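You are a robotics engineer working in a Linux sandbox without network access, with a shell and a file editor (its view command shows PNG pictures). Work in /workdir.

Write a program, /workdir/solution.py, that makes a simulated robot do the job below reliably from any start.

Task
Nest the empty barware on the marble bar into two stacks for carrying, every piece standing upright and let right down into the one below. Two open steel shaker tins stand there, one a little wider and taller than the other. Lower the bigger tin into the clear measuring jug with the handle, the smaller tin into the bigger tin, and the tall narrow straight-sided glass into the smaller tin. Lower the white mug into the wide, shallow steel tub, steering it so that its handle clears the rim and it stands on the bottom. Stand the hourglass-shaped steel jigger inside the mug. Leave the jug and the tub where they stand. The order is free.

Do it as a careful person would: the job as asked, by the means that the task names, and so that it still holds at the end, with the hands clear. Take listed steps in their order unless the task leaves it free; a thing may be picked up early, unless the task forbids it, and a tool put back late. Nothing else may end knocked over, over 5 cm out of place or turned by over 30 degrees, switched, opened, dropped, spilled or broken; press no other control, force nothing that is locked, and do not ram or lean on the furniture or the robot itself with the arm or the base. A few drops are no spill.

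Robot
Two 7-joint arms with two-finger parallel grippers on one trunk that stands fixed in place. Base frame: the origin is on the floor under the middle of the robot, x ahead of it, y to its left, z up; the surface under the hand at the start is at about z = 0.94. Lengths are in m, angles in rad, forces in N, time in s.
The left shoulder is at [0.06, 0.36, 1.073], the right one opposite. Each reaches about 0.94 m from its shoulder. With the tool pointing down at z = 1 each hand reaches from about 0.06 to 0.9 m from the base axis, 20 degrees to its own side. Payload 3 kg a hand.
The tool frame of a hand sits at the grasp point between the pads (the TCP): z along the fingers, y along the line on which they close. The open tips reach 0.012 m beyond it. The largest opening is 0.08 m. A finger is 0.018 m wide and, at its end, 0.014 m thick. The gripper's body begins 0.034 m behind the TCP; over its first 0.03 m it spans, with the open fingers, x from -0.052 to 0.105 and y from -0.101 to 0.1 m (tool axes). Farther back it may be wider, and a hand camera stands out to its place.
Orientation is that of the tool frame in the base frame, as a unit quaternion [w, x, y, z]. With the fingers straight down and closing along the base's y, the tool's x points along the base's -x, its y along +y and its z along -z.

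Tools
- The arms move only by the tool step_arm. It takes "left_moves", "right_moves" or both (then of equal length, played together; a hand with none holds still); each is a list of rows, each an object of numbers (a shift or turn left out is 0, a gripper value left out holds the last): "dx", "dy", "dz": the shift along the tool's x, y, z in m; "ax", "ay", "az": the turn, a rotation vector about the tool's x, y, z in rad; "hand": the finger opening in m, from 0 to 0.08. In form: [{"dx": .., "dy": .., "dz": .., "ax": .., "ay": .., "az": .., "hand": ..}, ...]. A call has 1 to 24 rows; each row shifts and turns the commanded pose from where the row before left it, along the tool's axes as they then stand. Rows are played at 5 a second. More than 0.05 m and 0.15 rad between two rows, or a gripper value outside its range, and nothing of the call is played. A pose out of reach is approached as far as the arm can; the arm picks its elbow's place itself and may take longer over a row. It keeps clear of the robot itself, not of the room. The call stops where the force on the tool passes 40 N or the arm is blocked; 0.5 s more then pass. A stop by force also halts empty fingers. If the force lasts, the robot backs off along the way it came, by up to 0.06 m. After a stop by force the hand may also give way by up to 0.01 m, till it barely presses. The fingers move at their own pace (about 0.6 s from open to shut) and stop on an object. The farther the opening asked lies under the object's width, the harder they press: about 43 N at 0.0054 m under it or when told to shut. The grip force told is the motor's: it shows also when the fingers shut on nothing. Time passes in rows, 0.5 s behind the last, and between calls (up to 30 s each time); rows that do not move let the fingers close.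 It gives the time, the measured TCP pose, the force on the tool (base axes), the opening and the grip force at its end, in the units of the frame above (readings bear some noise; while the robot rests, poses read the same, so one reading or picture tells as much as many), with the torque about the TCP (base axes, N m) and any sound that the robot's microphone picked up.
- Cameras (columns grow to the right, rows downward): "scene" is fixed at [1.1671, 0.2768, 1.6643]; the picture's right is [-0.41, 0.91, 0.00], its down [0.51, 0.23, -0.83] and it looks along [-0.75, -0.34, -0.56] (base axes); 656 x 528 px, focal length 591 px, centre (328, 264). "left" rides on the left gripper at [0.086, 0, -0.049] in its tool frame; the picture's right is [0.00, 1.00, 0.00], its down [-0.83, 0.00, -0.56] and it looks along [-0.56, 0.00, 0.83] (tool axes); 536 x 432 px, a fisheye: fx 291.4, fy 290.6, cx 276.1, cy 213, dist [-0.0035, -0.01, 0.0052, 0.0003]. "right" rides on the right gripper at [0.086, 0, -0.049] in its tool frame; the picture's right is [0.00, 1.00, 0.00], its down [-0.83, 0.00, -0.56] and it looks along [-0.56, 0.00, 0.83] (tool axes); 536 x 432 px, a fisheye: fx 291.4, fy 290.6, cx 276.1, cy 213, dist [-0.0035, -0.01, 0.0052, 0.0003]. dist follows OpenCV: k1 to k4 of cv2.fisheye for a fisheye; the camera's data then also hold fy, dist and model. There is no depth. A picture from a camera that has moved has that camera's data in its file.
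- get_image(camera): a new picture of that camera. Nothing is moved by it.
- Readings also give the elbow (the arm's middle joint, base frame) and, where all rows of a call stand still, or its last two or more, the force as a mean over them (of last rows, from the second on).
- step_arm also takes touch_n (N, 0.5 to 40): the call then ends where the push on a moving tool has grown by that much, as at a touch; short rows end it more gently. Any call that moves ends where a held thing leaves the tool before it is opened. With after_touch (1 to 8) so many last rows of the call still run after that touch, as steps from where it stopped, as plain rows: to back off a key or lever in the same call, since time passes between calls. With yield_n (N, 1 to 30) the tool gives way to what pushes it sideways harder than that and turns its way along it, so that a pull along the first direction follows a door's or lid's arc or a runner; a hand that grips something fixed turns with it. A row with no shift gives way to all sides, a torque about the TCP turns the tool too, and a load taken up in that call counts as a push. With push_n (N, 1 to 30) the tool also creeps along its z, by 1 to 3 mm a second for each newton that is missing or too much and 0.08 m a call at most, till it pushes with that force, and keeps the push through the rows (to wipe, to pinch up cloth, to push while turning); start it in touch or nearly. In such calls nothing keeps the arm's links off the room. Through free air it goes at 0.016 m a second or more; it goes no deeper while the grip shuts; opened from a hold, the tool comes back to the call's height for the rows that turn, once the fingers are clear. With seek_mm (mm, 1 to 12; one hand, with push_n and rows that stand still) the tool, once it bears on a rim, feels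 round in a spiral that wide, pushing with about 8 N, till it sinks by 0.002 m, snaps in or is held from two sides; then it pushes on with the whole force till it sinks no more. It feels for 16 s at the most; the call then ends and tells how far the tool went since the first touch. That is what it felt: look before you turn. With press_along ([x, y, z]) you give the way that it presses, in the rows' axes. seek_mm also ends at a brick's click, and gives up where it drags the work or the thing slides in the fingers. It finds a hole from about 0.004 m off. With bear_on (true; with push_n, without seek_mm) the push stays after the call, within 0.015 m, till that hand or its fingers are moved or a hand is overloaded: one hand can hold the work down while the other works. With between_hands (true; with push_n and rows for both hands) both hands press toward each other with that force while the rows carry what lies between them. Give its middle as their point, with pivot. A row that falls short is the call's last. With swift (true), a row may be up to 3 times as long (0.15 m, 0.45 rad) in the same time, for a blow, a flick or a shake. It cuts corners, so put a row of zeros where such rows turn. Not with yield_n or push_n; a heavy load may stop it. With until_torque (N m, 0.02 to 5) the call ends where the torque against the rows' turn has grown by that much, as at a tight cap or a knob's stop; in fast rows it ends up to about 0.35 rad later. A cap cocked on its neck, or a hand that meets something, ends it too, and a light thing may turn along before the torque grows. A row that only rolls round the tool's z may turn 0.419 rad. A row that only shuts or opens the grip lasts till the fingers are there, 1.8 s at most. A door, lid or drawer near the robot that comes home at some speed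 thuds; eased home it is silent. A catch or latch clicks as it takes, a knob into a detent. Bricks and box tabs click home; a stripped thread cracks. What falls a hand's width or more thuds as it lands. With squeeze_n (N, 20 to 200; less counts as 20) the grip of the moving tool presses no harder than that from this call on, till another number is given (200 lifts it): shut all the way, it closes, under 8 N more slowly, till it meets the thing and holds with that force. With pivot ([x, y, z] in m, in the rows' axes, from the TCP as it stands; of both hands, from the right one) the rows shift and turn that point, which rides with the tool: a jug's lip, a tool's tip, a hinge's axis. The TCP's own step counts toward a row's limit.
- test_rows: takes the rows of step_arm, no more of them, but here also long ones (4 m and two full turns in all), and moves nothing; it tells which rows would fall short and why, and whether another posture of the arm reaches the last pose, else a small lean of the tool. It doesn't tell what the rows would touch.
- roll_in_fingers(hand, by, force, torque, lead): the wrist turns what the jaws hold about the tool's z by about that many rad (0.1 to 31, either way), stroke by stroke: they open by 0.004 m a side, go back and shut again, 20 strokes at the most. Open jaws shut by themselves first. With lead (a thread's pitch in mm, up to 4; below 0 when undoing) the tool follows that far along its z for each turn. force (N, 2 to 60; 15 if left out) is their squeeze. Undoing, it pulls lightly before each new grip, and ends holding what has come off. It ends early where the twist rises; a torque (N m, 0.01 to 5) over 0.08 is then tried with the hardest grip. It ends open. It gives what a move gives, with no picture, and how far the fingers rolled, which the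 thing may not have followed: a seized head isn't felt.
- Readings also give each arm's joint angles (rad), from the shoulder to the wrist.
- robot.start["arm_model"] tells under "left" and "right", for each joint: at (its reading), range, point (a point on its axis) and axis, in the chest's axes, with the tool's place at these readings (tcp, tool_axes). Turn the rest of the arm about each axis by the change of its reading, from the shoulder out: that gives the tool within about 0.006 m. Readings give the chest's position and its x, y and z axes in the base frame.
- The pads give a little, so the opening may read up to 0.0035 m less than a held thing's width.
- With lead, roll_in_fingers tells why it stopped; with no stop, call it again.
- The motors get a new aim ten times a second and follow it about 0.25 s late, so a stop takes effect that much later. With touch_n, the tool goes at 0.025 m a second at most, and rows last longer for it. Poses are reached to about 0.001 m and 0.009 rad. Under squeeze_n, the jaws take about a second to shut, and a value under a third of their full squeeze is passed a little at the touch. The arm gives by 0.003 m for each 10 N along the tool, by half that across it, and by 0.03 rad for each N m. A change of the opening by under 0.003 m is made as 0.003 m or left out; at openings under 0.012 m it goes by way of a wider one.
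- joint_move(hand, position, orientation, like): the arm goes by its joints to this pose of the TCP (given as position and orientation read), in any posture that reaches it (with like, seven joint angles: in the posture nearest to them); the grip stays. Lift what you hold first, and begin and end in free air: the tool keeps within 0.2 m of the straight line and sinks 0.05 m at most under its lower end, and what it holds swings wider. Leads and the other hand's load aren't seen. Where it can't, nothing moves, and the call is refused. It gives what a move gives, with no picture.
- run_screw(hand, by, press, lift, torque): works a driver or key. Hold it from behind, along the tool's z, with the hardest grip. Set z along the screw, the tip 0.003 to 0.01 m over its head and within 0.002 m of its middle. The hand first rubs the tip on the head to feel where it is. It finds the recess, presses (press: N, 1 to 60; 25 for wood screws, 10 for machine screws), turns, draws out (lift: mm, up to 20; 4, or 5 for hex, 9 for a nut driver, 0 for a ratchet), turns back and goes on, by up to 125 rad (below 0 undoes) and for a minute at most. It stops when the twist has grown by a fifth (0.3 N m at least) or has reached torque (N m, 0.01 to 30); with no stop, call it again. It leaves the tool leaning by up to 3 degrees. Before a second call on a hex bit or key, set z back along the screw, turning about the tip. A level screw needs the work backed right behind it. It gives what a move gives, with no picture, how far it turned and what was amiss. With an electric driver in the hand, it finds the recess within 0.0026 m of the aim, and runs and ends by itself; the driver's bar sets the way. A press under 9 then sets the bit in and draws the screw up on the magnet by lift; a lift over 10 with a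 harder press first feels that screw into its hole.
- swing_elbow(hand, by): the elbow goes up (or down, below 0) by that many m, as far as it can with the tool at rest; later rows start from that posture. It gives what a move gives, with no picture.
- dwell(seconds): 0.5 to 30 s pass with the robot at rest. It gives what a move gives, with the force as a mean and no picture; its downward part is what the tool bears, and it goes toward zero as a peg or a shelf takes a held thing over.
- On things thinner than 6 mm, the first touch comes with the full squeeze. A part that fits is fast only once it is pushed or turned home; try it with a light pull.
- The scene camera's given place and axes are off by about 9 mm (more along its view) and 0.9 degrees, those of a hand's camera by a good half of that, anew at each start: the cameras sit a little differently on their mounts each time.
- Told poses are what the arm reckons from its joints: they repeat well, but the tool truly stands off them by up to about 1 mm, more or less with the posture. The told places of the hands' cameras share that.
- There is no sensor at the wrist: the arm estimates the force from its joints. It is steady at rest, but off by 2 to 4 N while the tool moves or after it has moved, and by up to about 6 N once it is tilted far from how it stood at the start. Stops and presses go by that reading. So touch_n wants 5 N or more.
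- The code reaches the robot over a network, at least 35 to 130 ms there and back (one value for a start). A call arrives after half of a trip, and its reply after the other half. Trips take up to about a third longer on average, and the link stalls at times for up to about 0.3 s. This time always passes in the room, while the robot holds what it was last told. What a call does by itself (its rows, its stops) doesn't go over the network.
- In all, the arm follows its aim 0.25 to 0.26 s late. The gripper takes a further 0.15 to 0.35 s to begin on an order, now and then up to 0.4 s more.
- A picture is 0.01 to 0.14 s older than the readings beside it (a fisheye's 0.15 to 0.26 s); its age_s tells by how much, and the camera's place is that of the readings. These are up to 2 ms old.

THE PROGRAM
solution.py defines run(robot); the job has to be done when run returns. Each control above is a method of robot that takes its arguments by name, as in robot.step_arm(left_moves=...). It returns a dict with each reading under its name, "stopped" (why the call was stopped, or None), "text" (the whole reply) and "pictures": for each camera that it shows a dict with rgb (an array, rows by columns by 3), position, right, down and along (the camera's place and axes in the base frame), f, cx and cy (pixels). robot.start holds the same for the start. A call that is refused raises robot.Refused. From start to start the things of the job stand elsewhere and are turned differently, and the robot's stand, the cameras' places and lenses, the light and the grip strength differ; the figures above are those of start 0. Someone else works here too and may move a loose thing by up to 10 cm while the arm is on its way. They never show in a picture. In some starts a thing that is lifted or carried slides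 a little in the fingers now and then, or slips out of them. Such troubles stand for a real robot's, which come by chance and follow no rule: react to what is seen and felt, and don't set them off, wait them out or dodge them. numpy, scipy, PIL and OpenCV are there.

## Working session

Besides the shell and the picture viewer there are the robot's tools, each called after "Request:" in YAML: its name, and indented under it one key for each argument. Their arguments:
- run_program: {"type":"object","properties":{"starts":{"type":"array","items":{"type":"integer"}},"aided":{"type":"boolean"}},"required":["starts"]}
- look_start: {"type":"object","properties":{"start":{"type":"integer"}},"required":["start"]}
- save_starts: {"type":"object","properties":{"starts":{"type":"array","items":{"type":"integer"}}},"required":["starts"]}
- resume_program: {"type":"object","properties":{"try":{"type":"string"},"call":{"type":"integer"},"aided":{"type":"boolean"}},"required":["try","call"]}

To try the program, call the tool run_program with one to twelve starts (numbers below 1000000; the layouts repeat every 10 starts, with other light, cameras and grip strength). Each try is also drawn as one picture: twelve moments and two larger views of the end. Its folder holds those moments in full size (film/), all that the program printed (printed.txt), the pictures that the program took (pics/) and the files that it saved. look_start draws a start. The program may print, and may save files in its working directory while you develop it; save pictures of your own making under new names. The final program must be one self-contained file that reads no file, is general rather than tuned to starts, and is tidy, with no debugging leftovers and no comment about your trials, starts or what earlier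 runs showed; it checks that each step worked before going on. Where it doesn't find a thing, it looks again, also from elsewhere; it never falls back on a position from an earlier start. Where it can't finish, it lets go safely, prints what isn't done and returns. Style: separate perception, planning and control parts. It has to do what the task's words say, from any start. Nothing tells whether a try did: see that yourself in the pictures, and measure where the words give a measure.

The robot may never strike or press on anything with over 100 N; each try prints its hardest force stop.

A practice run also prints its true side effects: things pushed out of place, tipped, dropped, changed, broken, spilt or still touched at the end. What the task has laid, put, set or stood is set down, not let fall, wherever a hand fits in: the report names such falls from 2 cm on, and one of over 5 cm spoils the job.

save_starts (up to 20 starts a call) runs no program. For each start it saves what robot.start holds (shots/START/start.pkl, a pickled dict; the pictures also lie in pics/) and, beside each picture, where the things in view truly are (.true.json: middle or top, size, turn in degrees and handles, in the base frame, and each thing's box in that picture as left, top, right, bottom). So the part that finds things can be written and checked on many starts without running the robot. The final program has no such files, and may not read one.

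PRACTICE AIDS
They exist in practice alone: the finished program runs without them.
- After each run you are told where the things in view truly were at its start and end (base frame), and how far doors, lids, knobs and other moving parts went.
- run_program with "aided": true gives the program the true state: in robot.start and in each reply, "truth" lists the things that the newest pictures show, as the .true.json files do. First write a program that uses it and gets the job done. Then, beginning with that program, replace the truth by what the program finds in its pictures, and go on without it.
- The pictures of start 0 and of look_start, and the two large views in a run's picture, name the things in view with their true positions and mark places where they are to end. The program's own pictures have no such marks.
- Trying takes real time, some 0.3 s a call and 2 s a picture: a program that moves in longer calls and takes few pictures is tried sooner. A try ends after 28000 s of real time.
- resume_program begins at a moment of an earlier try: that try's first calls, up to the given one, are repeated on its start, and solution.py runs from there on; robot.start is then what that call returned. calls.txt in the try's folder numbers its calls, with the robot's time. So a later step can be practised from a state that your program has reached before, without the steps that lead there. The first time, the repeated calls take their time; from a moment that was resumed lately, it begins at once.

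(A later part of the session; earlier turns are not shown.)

View /workdir/runs/029_start119/film.png

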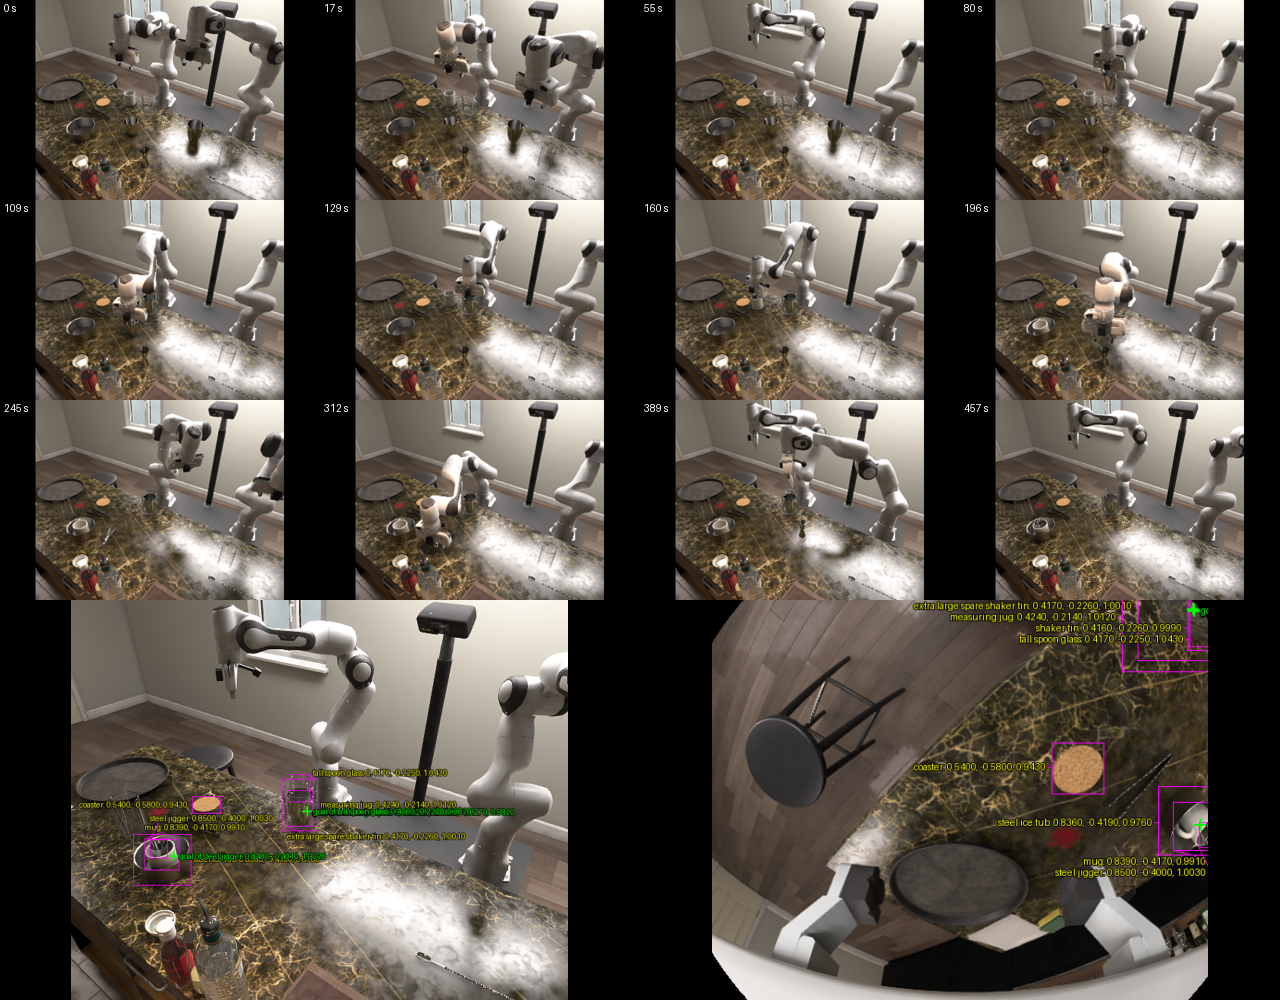

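```bash
cd /workdir && sed -n 520,960p solution.py
```

```text
    bias = EXPECTED_BONUS * (away < expected) - (away > span) - plane.taken(piece, pieces)
    score, xy = plane.best(plane.scores(piece), bias)
    return replace(piece, xy=xy) if score >= CLOSE_SCORE else None


def find_nested(views, kind, pieces):
    """The piece of this kind that stands in its holder; or None."""
    holder = pieces.get(HOLDER.get(kind))
    if holder is None or not holder.in_place:
        return None
    return find_near(views, Piece(kind, holder.xy, nested=True), pieces, span=0.03)


def contrast(view, inner, outer):
    """How clearly pairs of points differ, and how clearly the outer ones are the yellower."""
    (a, seen_a), (b, seen_b) = view.sample(inner), view.sample(outer)
    step = (np.log(b + 8.0) - np.log(a + 8.0)) * (seen_a & seen_b)[..., None]
    return np.tanh(np.linalg.norm(step, axis=-1) / 0.4).mean(), np.tanh(step @ [0.5, 0.5, -1.0] / 0.1).mean()


def lying_fit(view, piece, half=0.0012):
    """How well a view shows this fallen piece: its flanks, its rings and a plain wall between them."""
    eye = view.position - piece.axis(0.0)
    aside = eye[:2] @ heading(piece.turn + np.pi / 2)
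    facing, in_sight = np.arctan2(aside, eye[2]), np.arccos(piece.kind.radius / np.hypot(aside, eye[2]))
    flanks, front = facing + in_sight * np.array([-1.0, 1.0]), facing + np.linspace(-1.1, 1.1, 20)
    rings, wall = np.array(piece.kind.profile)[:, :1], np.linspace(0.004, piece.kind.height - 0.004, 25)[:, None]
    on_rings, on_wall = (contrast(view, piece.surface(heights - half, front), piece.surface(heights + half, front))[0]
                         for heights in (rings, wall))
    return on_rings - on_wall + np.mean(contrast(view, *(piece.surface(wall, flanks, off) for off in (-half, half))))


def fit_fallen(views, rough, *rivals):
    """The best fit of a fallen piece near one of these guesses; or None."""
    middle = rough.axis(rough.kind.height / 2)
    views = sorted(views, key=lambda view: -view.sample(rough.crest()[None])[1].mean() ** 3
                   * view.steepness(middle) / distance(view.position, middle))[:4]
    views = [replace(view, rgb=blur(view.rgb, 0.9)) for view in views]

    def fit(guess):
        best = differential_evolution(lambda by: -np.mean([lying_fit(view, guess.moved(by)) for view in views]),
                                      np.outer((0.017, 0.017, 0.25), (-1, 1)), popsize=10, maxiter=30, seed=0,
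                                      polish=False)
        return -best.fun, guess.moved(best.x)

    score, piece = max(map(fit, (rough, *rivals)), key=lambda found: found[0])
    return piece if score >= FALLEN_SCORE else None


def find_fallen(views, kind, pieces):
    """The piece of this kind that lies on its side anywhere on the bar, clear of the others; or None."""
    if not kind.profile:
        return None
    views = unveiled(views, pieces.values())
    plane = Plane(views, Grid.over_bar(0.002), BAR_Z + kind.radius, Cues(0.4, 0.0, 0.6), 0.55)
    guesses = [Fallen(kind, np.zeros(2), turn=turn) for turn in np.radians(np.arange(0, 180, 6))]
    scores = np.array([plane.scores(guess, 0.3, 0.002) for guess in guesses]) - plane.taken(guesses[0], pieces)
    for _ in range(3):
        best, *cell = np.unravel_index(scores.argmax(), scores.shape)
        rough = replace(guesses[best], xy=plane.grid.xy(cell))
        if piece := fit_fallen(views, rough, rough.reversed()):
            return piece
        scores[:, distance(plane.grid.xy(), rough.xy) < 0.02] = -1.0
    return None


def take_stock(views, nested):
    """All pieces that the views show; those thought nested are looked for there first."""
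    pieces = {}
    for kind in KINDS:
        first, second = (find_nested, find_on_bar) if kind in nested else (find_on_bar, find_nested)
        piece = first(views, kind, pieces) or second(views, kind, pieces) or find_fallen(views, kind, pieces)
        if piece:
            pieces[kind] = with_handle(views, piece)
    return pieces


class BareBar:
    """How far each place lies from the bar's edge and from things that are not of the job."""

    def __init__(self, views, pieces):
        self.grid = Grid.over_bar(0.004)
        points = at_height(self.grid.xy(), BAR_Z)
        layers = []
        for view in unveiled(views, pieces):
            colours, seen = view.sample(points)
            hidden = (seen == 0) | (view.steepness(points) < 0.5)
            layers.append(np.ma.array(colours, mask=np.repeat(hidden[..., None], 3, axis=2)))
        logs = np.log(blur(np.ma.median(np.ma.stack(layers), axis=0).filled(0.0), 2.5) + 8.0)
        hue = logs - logs.mean(axis=2, keepdims=True)
        middle = distance(points[..., :2], points[..., :2].mean(axis=(0, 1))) < 0.25
        foreign = distance(hue, np.median(hue[middle], axis=0)) > 0.16
        for piece in pieces:
            foreign &= distance(points[..., :2], piece.xy) > piece.extent + 0.025
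        foreign = cv2.morphologyEx(foreign.astype(np.uint8), cv2.MORPH_OPEN, np.ones((9, 9), np.uint8))
        self.clearance = distance_transform_edt(foreign == 0) * self.grid.step
        self.far_edge = points[foreign.mean(axis=1) < 0.7, 0, 0].max(initial=0.0)

    def room(self, xy):
        return self.clearance[tuple(self.grid.index(xy).T)]



# ---------------------------------------------------------------------------------------------
# Planning
# ---------------------------------------------------------------------------------------------

# Boxes in the tool's axes, each by two opposite corners.
PALM = ((-0.034, -0.102, -0.3), (0.034, 0.102, -FINGER_ROOT))
CAMERA = ((-0.052, -0.035, -0.3), (0.110, 0.035, -FINGER_ROOT))
OPEN_FINGERS = ((-0.009, -0.056, -FINGER_ROOT), (0.009, 0.056, FINGER_TIP))

LEANS = np.radians([0, 10, -10, 18, -18, 26])
WRIST_RANGE = np.radians([-199, 112])                # of the left hand; mirrored for the right
WRIST_TURNS = np.radians(np.arange(-165, 106, 15))
LEAST_GAP = 0.010                # between the hand and a piece beside it
GOOD_GAP = 0.030
LEAST_HEADROOM = 0.020           # between what travels and a piece under it
GOOD_HEADROOM = 0.035
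CRAMPED = 0.215                  # from the shoulder to the wrist, where the elbow is folded shut
HOVER = 0.035                    # of the grasp point over a piece, before it is taken
TRAVEL_Z = BAR_Z + 0.27
MIDDLE = np.array([0.50, 0.0])   # of the part of the bar that both hands reach
BACK_ROW = 0.15                  # depth of the strip along the bar's far edge where the bottles stand
BOTTLE_GAP = 0.045
WRIST_RADIUS = 0.07
ELBOW_ASIDE, ELBOW_BELOW = 0.15, 0.11                # room kept round the middle of the elbow
PARKED = {hand: Pose(np.array([0.30, 0.62 * side]), BAR_Z + 0.36, 0.8 * side) for hand, side in SIDE.items()}

SLANTS = np.radians([42, 30, 20, 0])                 # of the hand, out beyond the end of a fallen piece
SWINGS = np.radians(np.arange(-150, 151, 30))        # by which a fallen piece may be turned
SHARES = np.linspace(0.0, 1.0, 13)
NUDGE_LEANS = np.radians([0, 27, -45])
NUDGE_Z = BAR_Z + 0.031
MOST_PLANS = 30


class Grip(NamedTuple):
    """A hand on a piece, as both stand when it is taken."""
    hand: str
    pose: Pose
    piece: Piece

    @property
    def manner(self):
        return self.piece.kind, self.hand, self.pose.lean

    def landing(self, pose, nested):
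        """The piece as it stands when it is let go at this pose."""
        turn = None if self.piece.turn is None else self.piece.turn + pose.yaw - self.pose.yaw
        return Piece(self.piece.kind, pose.xy, nested, turn)


class Handling(NamedTuple):
    """A hand across a fallen piece, to slide it over the bar or else to tip it onto its foot."""
    piece: Fallen
    hand: str
    height: float                # of the grasp point from the foot
    yaw: float                   # from the bearing of the mouth, in whole half turns
    slant: float                 # of the hand's body toward the mouth
    slide: np.ndarray = None     # in x, in y and round the vertical

    @property
    def outcome(self):
        return self.piece.upright() if self.slide is None else self.piece.moved(self.slide)

    @property
    def path(self):
        return [self.pose(share) for share in SHARES]

    def pose(self, share):
        """The hand when this share of its way is done."""
        if self.slide is None:
            piece, tilt = self.piece, share * np.pi / 2
        else:
            piece, tilt = self.piece.moved(share * self.slide), 0.0
        pose = Pose(piece.xy, BAR_Z, piece.turn + self.yaw, (tilt - self.slant) * np.cos(self.yaw))
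        lever = complex(self.height + 0.003 * np.sin(tilt), piece.kind.radius) * np.exp(1j * tilt)
        grasp = at_height(piece.axis(lever.real)[:2], BAR_Z + lever.imag) - 0.005 * pose.axes[:, 2]
        return pose._replace(xy=grasp[:2], z=grasp[2])


class Nudge(NamedTuple):
    """A push on a fallen piece with the shut fingers."""
    piece: Fallen
    hand: str
    start: Pose
    slide: np.ndarray

    @property
    def outcome(self):
        return self.piece.moved(self.slide)

    @property
    def path(self):
        return [self.start._replace(xy=self.start.xy + share * self.slide[:2]) for share in SHARES[::3]]


class Reach:
    """How far an arm stretches, and where its wrist and elbow then are."""

    def __init__(self, model, chest):
        shoulder, elbow, wrist = np.array(model["point"])[[0, 3, 5]]
        self.shoulder = shoulder + chest
        self.upper_arm, self.forearm = distance(shoulder, elbow), distance(elbow, wrist)
        self.length = self.upper_arm + self.forearm - 0.011
        self.wrist_back = abs((wrist - model["tcp"]) @ model["axis"][6])
        self.wrist_aside = np.linalg.norm(np.cross(wrist - model["tcp"], model["axis"][6]))

    def facing(self, xy):
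        return bearing(xy - self.shoulder[:2])

    def wrist(self, pose, rises=0.0):
        """Where the wrist is with the tool at this pose or so far above it."""
        along = pose.axes[:, 2]
        behind = pose.position + np.multiply.outer(rises, (0, 0, 1)) - self.wrist_back * along
        inward = np.cross(along, np.cross(self.shoulder - behind, along))
        return behind + self.wrist_aside * inward / np.linalg.norm(inward, axis=-1, keepdims=True)

    def elbow(self, pose):
        """Where the elbow is, swung up, with the tool at this pose."""
        line = self.wrist(pose) - self.shoulder
        span = np.clip(np.linalg.norm(line), CRAMPED, self.length)
        rise = (np.arctan2(line[2], np.hypot(*line[:2]))
                + np.arccos((self.upper_arm ** 2 + span ** 2 - self.forearm ** 2) / (2 * self.upper_arm * span)))
        return self.shoulder + self.upper_arm * at_height(np.cos(rise) * heading(bearing(line)), np.sin(rise))

    def elbow_clears(self, pose, points):
        offsets = points - self.elbow(pose)
        return not np.any((distance(offsets[:, :2], 0.0) < ELBOW_ASIDE) & (offsets[:, 2] > -ELBOW_BELOW))

    def stretch(self, pose, rises=0.0):
        return distance(self.wrist(pose, rises), self.shoulder)

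    def ceiling(self, pose):
        """The greatest height at which the tool can stand thus; 0 if it is out of reach."""
        heights = np.arange(BAR_Z, BAR_Z + 0.5, 0.002)
        return heights[self.stretch(pose, heights - pose.z) < self.length].max(initial=0.0)


def between(start, goal, stride, twist=0.14):
    """Poses in even steps after start, up to goal."""
    turn = np.hypot(goal.yaw - start.yaw, goal.lean - start.lean)
    count = 1 + int(max(distance(start.position, goal.position) / stride, turn / twist))
    return [Pose(*(a + (b - a) * step / count for a, b in zip(start, goal))) for step in range(1, count + 1)]


def crests(pieces):
    return np.vstack([np.empty((0, 3)), *(piece.crest() for piece in pieces)])


def gap(pose, boxes, points):
    """The least distance between these parts of the hand and these points."""
    local = (points - pose.position) @ pose.axes
    return min(distance(local, np.clip(local, *box)).min(initial=1.0) for box in boxes)


def corners(pose, boxes):
    return pose.position + np.array([corner for box in boxes for corner in product(*zip(*box))]) @ pose.axes.T


def slides_clear(piece, slide, walls):
    """Whether a fallen piece, moved by so much, keeps off these walls or at least comes no nearer."""
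    track = [piece.moved(share * slide) for share in SHARES]
    gaps = [lying.beyond((walls[:, :2] - lying.xy) @ [1, 1j]).min() for lying in track]
    return min(gaps) > min(gaps[0] - 0.004, LEAST_GAP)


def cheapest_first(options):
    """Of pairs of a cost and a choice, those with a finite cost in its order."""
    return sorted((option for option in options if np.isfinite(option[0])), key=lambda option: option[0])


def survey_stations(reaches, offset):
    """Poses for both hands at once, from which their cameras see the whole bar several times over."""
    shifts = [0.16, 0.0, -0.16]
    for x, height, lean in ((0.65, 0.31, 0.0), (0.54, 0.34, -0.2), (0.38, 0.34, -0.45)):
        for shift in shifts:
            places = {hand: np.array([x - abs(offset), 0.24 * SIDE[hand] + shift + offset]) for hand in HANDS}
            yield {hand: Pose(xy, BAR_Z + height, reaches[hand].facing(xy), lean) for hand, xy in places.items()}
        shifts.reverse()


class Planner:
    """Chooses grips, places and routes among the pieces as they are known to stand."""

    def __init__(self, reaches, pieces, bar):
        self.reaches, self.pieces, self.bar = reaches, pieces, bar

    def besides(self, kind):
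        return [piece for piece in self.pieces.values() if piece.kind is not kind]

    def around(self, piece):
        """The other pieces of its stack."""
        return [other for other in self.besides(piece.kind) if other.stack is piece.stack]

    def route(self, hand, start, goal, load=None):
        """A way up, across and down; None where the arm cannot lift high enough for it."""
        hang, extent, stride = (load.hang, load.extent, 0.024) if load else (FINGER_TIP, 0.06, 0.04)
        others = self.besides(load)
        cruise = max([TRAVEL_Z] + [other.top + hang + GOOD_HEADROOM for other in others])
        first = start.at(max(start.z, cruise))
        path = [pose.at(min(pose.z, self.reaches[hand].ceiling(pose)))
                for pose in (first, *between(first, goal.at(max(goal.z, cruise)), stride))]
        path[0] = start.at(max(start.z, path[0].z))
        for pose, other in product(path, others):
            passes_low = pose.z - hang < other.top + LEAST_HEADROOM
            if passes_low and distance(other.crest()[:, :2], pose.xy).min() < extent + GOOD_GAP:
                return None
        return path + [goal] if min(pose.z for pose in path) - hang > BAR_Z + GOOD_HEADROOM else None

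    def hover(self, hand, pose, piece):
        """The pose over a piece from which it is taken; higher where a lean lowers the camera."""
        return pose.at(min(piece.top + HOVER + 0.12 * max(pose.lean, 0.0), self.reaches[hand].ceiling(pose)))

    def awkwardness(self, hand, pose, piece):
        """The cost of holding a piece thus where it stands; infinite if the hand cannot be there."""
        reach = self.reaches[hand]
        parts = (PALM, CAMERA) if piece.kind.from_inside else (PALM, CAMERA, OPEN_FINGERS)
        others = crests(other for other in self.besides(piece.kind) if other.stack is not piece.stack)
        clearance, rise = gap(pose, parts, others), reach.ceiling(pose) - pose.z
        if clearance < LEAST_GAP or rise < 0.06 or not reach.elbow_clears(pose, others):
            return np.inf
        front = pose.position + np.array([(PALM[0][0], y, -FINGER_ROOT) for y in (-0.1, 0.0, 0.1)]) @ pose.axes.T
        return (abs(pose.yaw - reach.facing(pose.xy)) + 5 * abs(pose.lean) + distance(pose.xy, reach.shoulder[:2])
                + 60 * max(GOOD_GAP - clearance, 0) + 20 * max(GOOD_GAP - self.bar.room(front[:, :2]).min(), 0)
                + 10 * max(0.15 - rise, 0) + 150 * max(CRAMPED - reach.stretch(pose), 0))

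    def stances(self, hand, xy, z, lean):
        """The poses at this place through the wrist's range."""
        yaws = self.reaches[hand].facing(xy) + SIDE[hand] * WRIST_TURNS
        return [Pose(xy, z, yaw, lean) for yaw in yaws if abs(yaw) < 2.9]

    def grips(self, kind):
        """Grips on a piece, best first; last those with which it cannot be brought to its holder."""
        piece, options = self.pieces[kind], []
        for hand, lean in product(HANDS, LEANS):
            grips = cheapest_first((self.awkwardness(hand, pose, piece), Grip(hand, pose, piece))
                                   for pose in self.stances(hand, piece.xy, piece.top - kind.grip_depth, lean))
            if grips:
                best = grips[0][1]
                onward = next((cost for cost, pose in self.seats(best) if self.route(hand, best.pose, pose, kind)), 20)
                options += [(cost + onward, grip) for cost, grip in grips]
        return [grip for _, grip in cheapest_first(options)]

    def seats(self, grip):
        """Costs and poses, best first, at which the held piece stands in its holder, handle and all."""
        kind, options = grip.piece.kind, []
        aim = self.pieces.get(AIM[kind])
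        for pose in self.stances(grip.hand, aim.xy, grip.pose.z + kind.seat, grip.pose.lean) if aim else ():
            if kind.handle:
                shift = (kind.handle - kind.radius) / 2 * heading(grip.landing(pose, True).turn)
                pose = pose._replace(xy=aim.xy - shift)
            landed = grip.landing(pose, True)
            if self.floor(pose, landed):
                options.append((self.awkwardness(grip.hand, pose, landed), pose))
        return cheapest_first(options)

    def floor(self, pose, landed):
        """How low the hand may feel for a seat, short of the holder's rim; None if that bars it."""
        heights = pose.z + np.arange(-0.005, 0.007, 0.001)
        rims = crests(self.around(landed))
        return next((z for z in heights if gap(pose.at(z), (PALM, CAMERA), rims) > 0.0015), None)

    def free_spots(self, grip):
        """Poses, best first, at which the held piece stands on the bare bar in reach of both hands."""
        kind = grip.piece.kind
        spots = Grid.around(MIDDLE, (0.16, 0.24), 0.02).xy().reshape(-1, 2)
        room = np.min([self.bar.room(spots)] + [distance(spots, other.xy) - other.extent
                                                for other in self.besides(kind)], axis=0) - kind.extent
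        merit = np.where(room > LEAST_GAP, np.minimum(room, 0.10) - 0.15 * distance(spots, MIDDLE), -np.inf)
        while np.isfinite(merit.max()):
            spot = spots[merit.argmax()]
            merit[distance(spots, spot) < 0.08] = -np.inf
            options = cheapest_first((self.awkwardness(grip.hand, pose, grip.landing(pose, False)), pose)
                                     for pose in self.stances(grip.hand, spot, grip.pose.z, grip.pose.lean))
            yield from (pose for _, pose in options[:1])

    def walls(self, kind):
        """Points on the walls of all other pieces."""
        return np.vstack(crests(self.besides(kind)) - np.outer((0.0, 0.03, 0.06, 0.09), (0, 0, 1))[:, None])

    def fits(self, hand, pose, walls, least_gap):
        """Whether the hand can lean low over the bar thus, clear of these walls and of the bottles."""
        reach = self.reaches[hand]
        wrist, body = reach.wrist(pose), corners(pose, (PALM, CAMERA))
        in_back_row = body[body[:, 0] > self.bar.far_edge - BACK_ROW, :2]
        return (WRIST_RANGE[0] < SIDE[hand] * (pose.yaw - reach.facing(pose.xy)) < WRIST_RANGE[1]
                and CRAMPED < distance(wrist, reach.shoulder) < reach.length
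                and min(wrist[2] - WRIST_RADIUS, *body[:, 2]) > BAR_Z + LEAST_GAP
                and np.all(self.bar.room(in_back_row) > BOTTLE_GAP)
                and distance(walls, wrist).min() > WRIST_RADIUS + GOOD_GAP + least_gap
                and gap(pose, (PALM, CAMERA, OPEN_FINGERS), walls) > least_gap
                and reach.elbow_clears(pose, walls))

    def handlings(self, piece, places, walls):
        """The ways to take hold of a fallen piece at these heights and slants."""
        options = (Handling(piece, hand, height, np.pi * half_turns, slant)
                   for (height, slant), hand, half_turns in product(places, HANDS, range(-4, 3)))
        return [option for option in options if self.fits(option.hand, option.pose(0.0), walls, LEAST_GAP)]

    def tip_ups(self, piece, walls):
        """The ways to take a fallen piece by its mouth end and stand it up where it lies."""
        if self.bar.room(piece.upright().xy) > 2 * piece.kind.radius:
            for option in self.handlings(piece, product([piece.kind.height - piece.kind.end_grip], SLANTS), walls):
                if all(self.fits(option.hand, option.pose(share), walls, GOOD_GAP) for share in SHARES[::-2]):
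                    yield option

    def holds(self, piece, walls):
        """The ways to take hold of a fallen piece: about its middle, or at either end."""
        height, end = piece.kind.height, piece.kind.end_grip
        return self.handlings(piece, [(0.44 * height, 0.0), *product([end], -SLANTS[::-1]),
                                      *product([height - end], SLANTS[::-1])], walls)

    def slides(self, piece, walls):
        """Pairs of a slide to where there is room and a tip-up there, the handiest first."""
        holds = self.holds(piece, walls)
        shifts = Grid.around((0, 0), 0.25, 0.05).xy().reshape(-1, 2)
        slides = cheapest_first((0.5 * np.hypot(*shift) + 0.05 * abs(swing) + distance(piece.xy + shift, MIDDLE),
                                 np.append(shift, swing)) for shift, swing in product(shifts, SWINGS))
        for _, slide in slides:
            if holds and slides_clear(piece, slide, walls):
                for tip_up, hold in product(islice(self.tip_ups(piece.moved(slide), walls), 1), holds):
                    option = hold._replace(slide=slide)
                    if all(self.fits(option.hand, option.pose(share), walls, LEAST_GAP) for share in SHARES):
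                        yield option, tip_up

    def nudges(self, piece, walls):
        """The ways to push a fallen piece, on a flank or an end, to where the jaws have room."""
        height = piece.kind.height
        touches = [(piece.surface(at, side, 0.018)[:2], -side)
                   for at, side in product((0.44 * height, 0.01, height - 0.01), (-np.pi / 2, np.pi / 2))]
        touches += [(piece.axis(-0.02)[:2], 0.0), (piece.axis(height + 0.02)[:2], np.pi)]
        for length, (xy, way) in product((0.06, 0.10, 0.14, 0.04), touches):
            slide = np.append(length * heading(piece.turn + way), 0.0)
            if (slides_clear(piece, slide, walls) and self.bar.room(piece.moved(slide).xy) > piece.extent
                    and all(self.holds(piece.moved(share * slide), walls) for share in (0.8, 1.0))):
                for hand, lean in product(HANDS, NUDGE_LEANS):
                    options = (Nudge(piece, hand, pose, slide) for pose in self.stances(hand, xy, NUDGE_Z, lean))
                    yield from islice((option for option in options
                                       if all(self.fits(hand, pose, walls, LEAST_GAP / 2) for pose in option.path)), 2)
```

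```bash
cd /workdir && sed -n 960,1398p solution.py; cat runs/029_start119/printed.txt
```

```text
                                       if all(self.fits(hand, pose, walls, LEAST_GAP / 2) for pose in option.path)), 2)

    def rightings(self, piece):
        """Lists of steps that stand a fallen piece up; last, those that only make room for it."""
        walls = self.walls(piece.kind)
        return chain(zip(self.tip_ups(piece, walls)), islice(self.slides(piece, walls), MOST_PLANS),
                     zip(islice(self.nudges(piece, walls), MOST_PLANS)))

    def in_the_way(self, kind):
        """The kind of the nearest loose piece that the hand may meet over this one; or None."""
        near = cheapest_first((distance(other.xy, self.pieces[kind].xy), other.kind)
                              for other in self.besides(kind) if not (other.in_place or isinstance(other, Fallen)))
        return next((other for apart, other in near if apart < 0.15), None)

    def nearer_hand(self, xy):
        return min(HANDS, key=lambda hand: distance(xy, self.reaches[hand].shoulder[:2]))

    def lookouts(self, hand, xy):
        """Two poses side by side from which the camera sees this place and what is around it."""
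        reach = self.reaches[hand]
        yaw = reach.facing(xy)
        out = np.clip(distance(xy, reach.shoulder[:2]) - 0.06, 0.22, 0.75)
        middle, lean = reach.shoulder[:2] + out * heading(yaw), 3.5 * max(out - 0.66, 0.0)
        return [Pose(middle + side * heading(yaw + np.pi / 2), TRAVEL_Z, yaw, lean) for side in (-0.07, 0.07)]


# ---------------------------------------------------------------------------------------------
# Control
# ---------------------------------------------------------------------------------------------

ROW_KEYS = ("dx", "dy", "dz", "ax", "ay", "az")
MOST_ROWS = 24
BRISK, STEADY, FEELING = 0.045, 0.025, 0.008         # m per row
TOUCH = 7.0                      # N
MOST_SAG = 0.04                  # of an elbow under its highest place
MOST_TWIST = 1.2                 # rad, of an upper arm at rest


class Arms:
    """Moves the hands and keeps the newest readings."""

    def __init__(self, robot):
        self.robot, self.readings = robot, dict(robot.start)
        self.reaches = {hand: Reach(robot.start["arm_model"][hand], robot.start["chest position"]) for hand in HANDS}

    def call(self, control, **arguments):
        try:
            reply = control(**arguments)
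        except self.robot.Refused as refusal:
            raise Setback(f"the robot refused a call: {refusal}") from refusal
        self.readings.update(reply)
        return reply

    def frame(self, hand):
        axes = Rotation.from_quat(np.roll(self.readings[f"{hand}_orientation"], -1)).as_matrix()
        return np.array(self.readings[f"{hand}_position"]), axes

    def pose(self, hand):
        position, axes = self.frame(hand)
        mid_turn = self.reaches[hand].facing(position[:2]) - SIDE[hand] * np.pi / 4
        yaw = np.unwrap([mid_turn, bearing((axes[1, 1], -axes[0, 1]))])[1]
        return Pose(position[:2], position[2], yaw, bearing((-axes[2, 2], axes[:2, 2] @ heading(yaw))))

    def opening(self, hand):
        return self.readings[f"{hand}_width"]

    def holds(self, hand, kind):
        return abs(self.opening(hand) - kind.held_opening) < 0.006

    def rows(self, hand, poses):
        """One row to each of these poses in turn, from where the hand is."""
        frames = [self.frame(hand)] + [(pose.position, pose.axes) for pose in poses]
        steps = [(*(axes.T @ (target - position)), *Rotation.from_matrix(axes.T @ turned).as_rotvec())
                 for (position, axes), (target, turned) in zip(frames, frames[1:])]
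        return [dict(zip(ROW_KEYS, map(float, step))) for step in steps]

    def strides(self, hand, path, stride):
        legs = zip([self.pose(hand), *path], path)
        return self.rows(hand, [pose for start, goal in legs for pose in between(start, goal, stride)])

    def can_follow(self, hand, path):
        """Whether the arm reaches all along the path."""
        marks = path[:-2:1 + len(path) // 20] + path[-2:]
        reply = self.call(self.robot.test_rows, **{f"{hand}_moves": self.rows(hand, marks)})
        return "every row is in reach" in reply["text"]

    def play(self, rows, **options):
        """Play the rows of one hand or of both; gives the reason if they were stopped."""
        count = max(map(len, rows.values()), default=0)
        padded = {f"{hand}_moves": own + [{}] * (count - len(own)) for hand, own in rows.items()}
        for first in range(0, count, MOST_ROWS):
            part = {name: own[first:first + MOST_ROWS] for name, own in padded.items()}
            stopped = self.call(self.robot.step_arm, **part, **options)["stopped"]
            if stopped:
                return stopped
        return None

    def follow(self, paths, stride=BRISK):
        """Take one hand or both along their paths through free air."""
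        due = paths
        for _ in range(2):
            if stopped := self.play({hand: self.strides(hand, path, stride) for hand, path in due.items()}):
                raise Setback(stopped)
            due = {hand: path[-1:] for hand, path in due.items()
                   if distance(self.frame(hand)[0], path[-1].position) > 0.005}
        if due:
            raise Setback("the arm fell short")
        for hand in paths:
            self.keep_elbow_up(hand)

    def keep_elbow_up(self, hand):
        sag = self.reaches[hand].elbow(self.pose(hand))[2] - self.readings[f"{hand}_elbow"][2]
        if sag > MOST_SAG:
            with suppress(Setback):
                self.call(self.robot.swing_elbow, hand=hand, by=float(sag))

    def park(self, hand, path):
        """Take the hand to its rest; by the joints if it is stopped or its upper arm is wound up."""
        try:
            self.follow({hand: path})
        except Setback:
            self.untangle(hand, path[-1])
        if abs(self.readings[f"{hand}_joint angles"][2]) > MOST_TWIST:
            with suppress(Setback):
                self.untangle(hand, path[-1])

    def untangle(self, hand, pose):
        """Go to the pose by the joints, in a posture like the one at the start."""
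        orientation = np.roll(Rotation.from_matrix(pose.axes).as_quat(), 1)
        self.call(self.robot.joint_move, hand=hand, position=pose.position.tolist(), orientation=orientation.tolist(),
                  like=list(self.robot.start[f"{hand}_joint angles"]))

    def feel(self, hand, pose):
        """Go slowly to the pose; True if a touch stopped the hand."""
        return bool(self.play({hand: self.strides(hand, [pose], FEELING)}, touch_n=TOUCH))

    def lower(self, hand, pose):
        """Go straight down to the pose or till the hand bears on something; gives the height reached."""
        self.follow({hand: [pose.at(self.pose(hand).z)]}, FEELING)
        for _ in range(2):
            if self.feel(hand, pose) or self.pose(hand).z < pose.z + 0.003:
                break
        return self.pose(hand).z

    def set_fingers(self, hand, opening):
        self.play({hand: [{"hand": opening}] + [{}] * 4})

    def pictures(self, hands):
        """A picture from each of these hands, once they have come to rest."""
        self.call(self.robot.dwell, seconds=0.5)
        return [self.call(self.robot.get_image, camera=hand)["pictures"][hand] for hand in hands]


# ---------------------------------------------------------------------------------------------
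# The job
# ---------------------------------------------------------------------------------------------

IN_PLACE = 0.008                 # how far a piece may be seen from where the plan has it
SEARCH_SPAN = 0.13               # how far round its last place a piece is looked for first
SWEEP_OFFSETS = (0.0, 0.04, -0.04)
MOST_ATTEMPTS = 10


class Job:
    """Nests the pieces one by one, checking each step and looking again after a setback."""

    def __init__(self, robot):
        self.arms = Arms(robot)
        self.mounts = dict.fromkeys(HANDS, np.zeros(6))
        self.pieces, self.planner, self.grip = {}, None, None
        self.at_work = set()
        self.sweeps, self.attempts, self.grips_tried = 0, Counter(), Counter()

    def work(self):
        self.survey()
        while kind := self.next_due():
            self.attempts[kind] += 1
            try:
                self.nest(kind)
            except Setback as setback:
                print(f"{kind.name}: {setback}; looking again")
                self.recover(kind)

    def next_due(self):
        """A loose piece whose holder is ready; one that has given trouble waits for the others."""
        due = [kind for kind, holder in HOLDER.items()
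               if kind in self.pieces and not self.pieces[kind].nested and self.attempts[kind] < MOST_ATTEMPTS
               and holder in self.pieces and self.pieces[holder].in_place]
        return min(due, key=lambda kind: self.attempts[kind] // 3, default=None)

    def undone(self):
        return [kind for kind in HOLDER if kind not in self.pieces or not self.pieces[kind].nested]

    # Looking

    def look(self, *hands):
        views = []
        for hand, picture in zip(hands, self.arms.pictures(hands)):
            pose = self.arms.pose(hand)
            bodies = finger_bodies(pose, self.arms.opening(hand))
            if self.grip:
                bodies.append(self.grip.piece.body() + pose.position - self.grip.pose.position)
            views.append(View.of(hand, picture).remounted(self.mounts[hand]).without(*bodies))
        return views

    def sweep(self):
        """Views of the whole bar; the first ones calibrate the cameras."""
        self.clear_for(None)
        views = []
        for station in survey_stations(self.arms.reaches, SWEEP_OFFSETS[self.sweeps % len(SWEEP_OFFSETS)]):
            self.arms.follow({hand: [pose] for hand, pose in station.items()})
            views += self.look(*HANDS)
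        self.arms.follow({hand: [PARKED[hand]] for hand in HANDS})
        self.sweeps += 1
        if self.sweeps > 1:
            return views
        self.mounts = calibrate(views)
        return [view.remounted(self.mounts[view.hand]) for view in views]

    def survey(self):
        """Find all pieces; for a missing one look closely where it was, then from other places."""
        known = list(self.pieces.values())
        for _ in range(2):
            views = self.sweep()
            self.pieces = take_stock(views, {piece.kind for piece in known if piece.nested})
            self.planner = Planner(self.arms.reaches, self.pieces, BareBar(views, self.pieces.values()))
            for piece in known:
                if piece.kind not in self.pieces and (seen := self.inspect(piece, span=0.03)):
                    self.pieces[piece.kind] = seen
            if len(self.pieces) == len(KINDS):
                break

    def confirm(self, hand, kind):
        """Check that the piece under the hand is where the plan has it; gives how far it is off."""
        known = self.pieces[kind]
        seen = find_near(self.look(hand), known, self.pieces, span=0.03, expected=0.006)
        if seen is None or distance(seen.xy, known.xy) > IN_PLACE:
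            raise Setback(f"the {kind.name} is not seen where it was")
        self.pieces[kind] = seen
        return seen.xy - known.xy

    def inspect(self, piece, span, hand=None):
        """The piece as two new views show it near its supposed place; or None."""
        hand, views = hand or self.planner.nearer_hand(piece.xy), []
        for pose in self.planner.lookouts(hand, piece.xy):
            self.travel(hand, pose)
            views += self.look(hand)
        if isinstance(piece, Fallen):
            return fit_fallen(unveiled(views, self.planner.besides(piece.kind)), piece)
        seen = find_near(views, piece, self.pieces, span, expected=0.005)
        return seen and with_handle(views, seen)

    def check_left(self, hand, piece):
        """See that a piece is as the hand was to leave it."""
        self.pieces[piece.kind] = piece
        seen = self.inspect(piece, 0.015 if piece.nested else 0.04, hand)
        if seen is None:
            raise Setback(f"the {piece.kind.name} is not seen as it was let go")
        self.pieces[piece.kind] = seen

    # Moving

    @property
    def load(self):
        return self.grip and self.grip.piece.kind

    def clear_for(self, hand):
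        """Park any other hand that is out over the bar."""
        for other in self.at_work - {hand}:
            here, goal = self.arms.pose(other), PARKED[other]
            self.arms.park(other, self.planner.route(other, here, goal) or [here.at(TRAVEL_Z), goal])
        self.at_work &= {hand}

    def way_to(self, hand, goal):
        self.clear_for(hand)
        return self.planner.route(hand, self.arms.pose(hand), goal, self.load)

    def can_reach(self, hand, goal, *onward):
        path = self.way_to(hand, goal)
        return path is not None and self.arms.can_follow(hand, [*path, *onward])

    def travel(self, hand, goal):
        path = self.way_to(hand, goal)
        if path is None:
            raise Setback("the hand has no clear way")
        self.at_work.add(hand)
        self.arms.follow({hand: path}, STEADY if self.grip else BRISK)

    def descend(self, hand, pose):
        if self.arms.lower(hand, pose) > pose.z + 0.003:
            raise Setback("the hand met something on its way down")

    # Handling

    def nest(self, kind):
        """Bring a piece into its holder, or else nearer to that end."""
        if isinstance(self.pieces[kind], Fallen):
            return self.stand_up(self.pieces[kind])
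        if self.pick_up(kind):
            seat = next((pose for _, pose in self.planner.seats(self.grip)
                         if self.can_reach(self.grip.hand, pose)), None)
            if seat:
                return self.put_down(seat, nested=True)
        else:
            blocker = self.planner.in_the_way(kind)
            if not (blocker and self.pick_up(blocker)):
                raise Setback("neither hand can get at it")
        self.set_aside()

    def pick_up(self, kind):
        """Take hold of a piece, in a way that has not failed twice; False if no grip on it can be reached."""
        grips = sorted(self.planner.grips(kind), key=lambda grip: self.grips_tried[grip.manner] // 2)
        grip = next((grip for grip in grips if self.can_reach(grip.hand, grip.pose)), None)
        if grip is None:
            return False
        hand = grip.hand
        self.grips_tried[grip.manner] += 1
        self.arms.set_fingers(hand, kind.free_opening)
        self.travel(hand, self.planner.hover(hand, grip.pose, grip.piece))
        pose = grip.pose._replace(xy=grip.pose.xy + self.confirm(hand, kind))
        self.descend(hand, pose)
        self.arms.set_fingers(hand, FULL_OPENING if kind.from_inside else 0.0)
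        self.grip = Grip(hand, pose, self.pieces[kind])
        self.check_hold()
        return True

    def check_hold(self):
        if not self.arms.holds(self.grip.hand, self.load):
            raise Setback(f"the {self.load.name} is not in the fingers")

    def let_go(self):
        self.arms.set_fingers(self.grip.hand, self.load.free_opening)
        self.grip = None

    def put_down(self, pose, nested):
        """Carry the load to this pose, lower it till it bears, let go and see that it stands."""
        hand, kind = self.grip.hand, self.load
        landed = self.grip.landing(pose, nested)
        brim = max((piece.top for piece in self.planner.around(landed)), default=BAR_Z + JUG.height)
        self.travel(hand, pose.at(brim + kind.hang + LEAST_HEADROOM))
        self.check_hold()
        if nested:
            pose = pose._replace(xy=pose.xy + self.confirm(hand, AIM[kind]))
        reached = self.arms.lower(hand, pose.at(self.planner.floor(pose, landed) or pose.z))
        self.check_hold()
        if reached > pose.z + kind.grip_depth + FINGER_TIP:
            raise Setback(f"the {kind.name} bore on something before it was down")
        self.let_go()
        self.check_left(hand, replace(landed, xy=pose.xy))

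    def set_aside(self):
        """Stand the load on a free spot of the bar."""
        for pose in self.planner.free_spots(self.grip):
            if self.can_reach(self.grip.hand, pose):
                return self.put_down(pose, nested=False)
        raise Setback(f"there is no room to put the {self.load.name} down")

    def stand_up(self, piece):
        """Tip a fallen piece onto its foot, if need be after sliding it to where there is room."""
        plan = next((plan for plan in self.planner.rightings(piece)
                     if all(self.can_reach(step.hand, *step.path) for step in plan)), None)
        if plan is None:
            raise Setback("neither hand can get at it as it lies")
        for step in plan:
            step = step._replace(piece=self.pieces[piece.kind])
            if isinstance(step, Nudge):
                self.nudge(step)
            else:
                self.handle(step)
            self.check_left(step.hand, step.outcome)

    def approach(self, step, opening):
        self.travel(step.hand, self.planner.hover(step.hand, step.path[0], step.piece))
        self.arms.set_fingers(step.hand, opening)
        self.descend(step.hand, step.path[0])

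    def nudge(self, step):
        self.approach(step, 0.0)
        self.arms.feel(step.hand, step.path[-1])

    def handle(self, step):
        """Take hold of a fallen piece and lead it along, with its foot on the bar."""
        hand, path, kind = step.hand, step.path, step.piece.kind
        self.approach(step, FULL_OPENING)
        self.arms.set_fingers(hand, 0.0)
        try:
            if self.arms.opening(hand) < kind.radius / 2:
                raise Setback(f"the {kind.name} is not in the fingers")
            if step.slide is None and self.arms.opening(hand) < kind.held_opening - 0.002:
                self.pieces[kind] = step.piece.reversed()
                raise Setback("the end in the fingers is too narrow to be its mouth")
            for first in range(1, len(path), 3):
                self.arms.follow({hand: path[first:first + 3]}, STEADY)
            self.arms.lower(hand, path[-1].at(path[-1].z - 0.004))
        finally:
            self.arms.set_fingers(hand, FULL_OPENING)

    def recover(self, kind):
        """Find out anew where the pieces stand: nearby if that will do, else over the whole bar."""
        try:
            seen = self.search_nearby(kind)
        except Setback:
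            seen = None
            self.withdraw()
        if seen and not seen.nested and self.attempts[kind] % 3:
            self.pieces[seen.kind] = seen
        else:
            self.survey()

    def search_nearby(self, kind):
        """Empty the hand and look for the piece that was lost or not where it should be."""
        suspect = self.pieces[kind]
        if self.grip and self.arms.holds(self.grip.hand, self.load):
            suspect = self.pieces[AIM[kind]]
            self.set_aside()
        elif self.grip:
            suspect = self.grip.landing(self.arms.pose(self.grip.hand), nested=False)
            self.let_go()
        return self.inspect(suspect, SEARCH_SPAN)

    def withdraw(self):
        """Lower what is still held till it bears, let go and take the hands away."""
        if self.grip:
            self.arms.lower(self.grip.hand, self.arms.pose(self.grip.hand).at(self.grip.pose.z))
            self.let_go()
        self.clear_for(None)


def run(robot):
    job = Job(robot)
    for stage in (job.work, job.withdraw):
        try:
            stage()
        except Setback as setback:
            print(f"Cannot go on: {setback}")
    for kind in job.undone():
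        print(f"Not done: the {kind.name} is not in the {HOLDER[kind].name}.")
    if not job.undone():
        print("Both stacks are nested.")
mug: the mug is not seen where it was; looking again
jigger: stopped in row 21 (right hand): the held thing left the tool; the commanded pose is now the measured one; looking again
Both stacks are nested.
```

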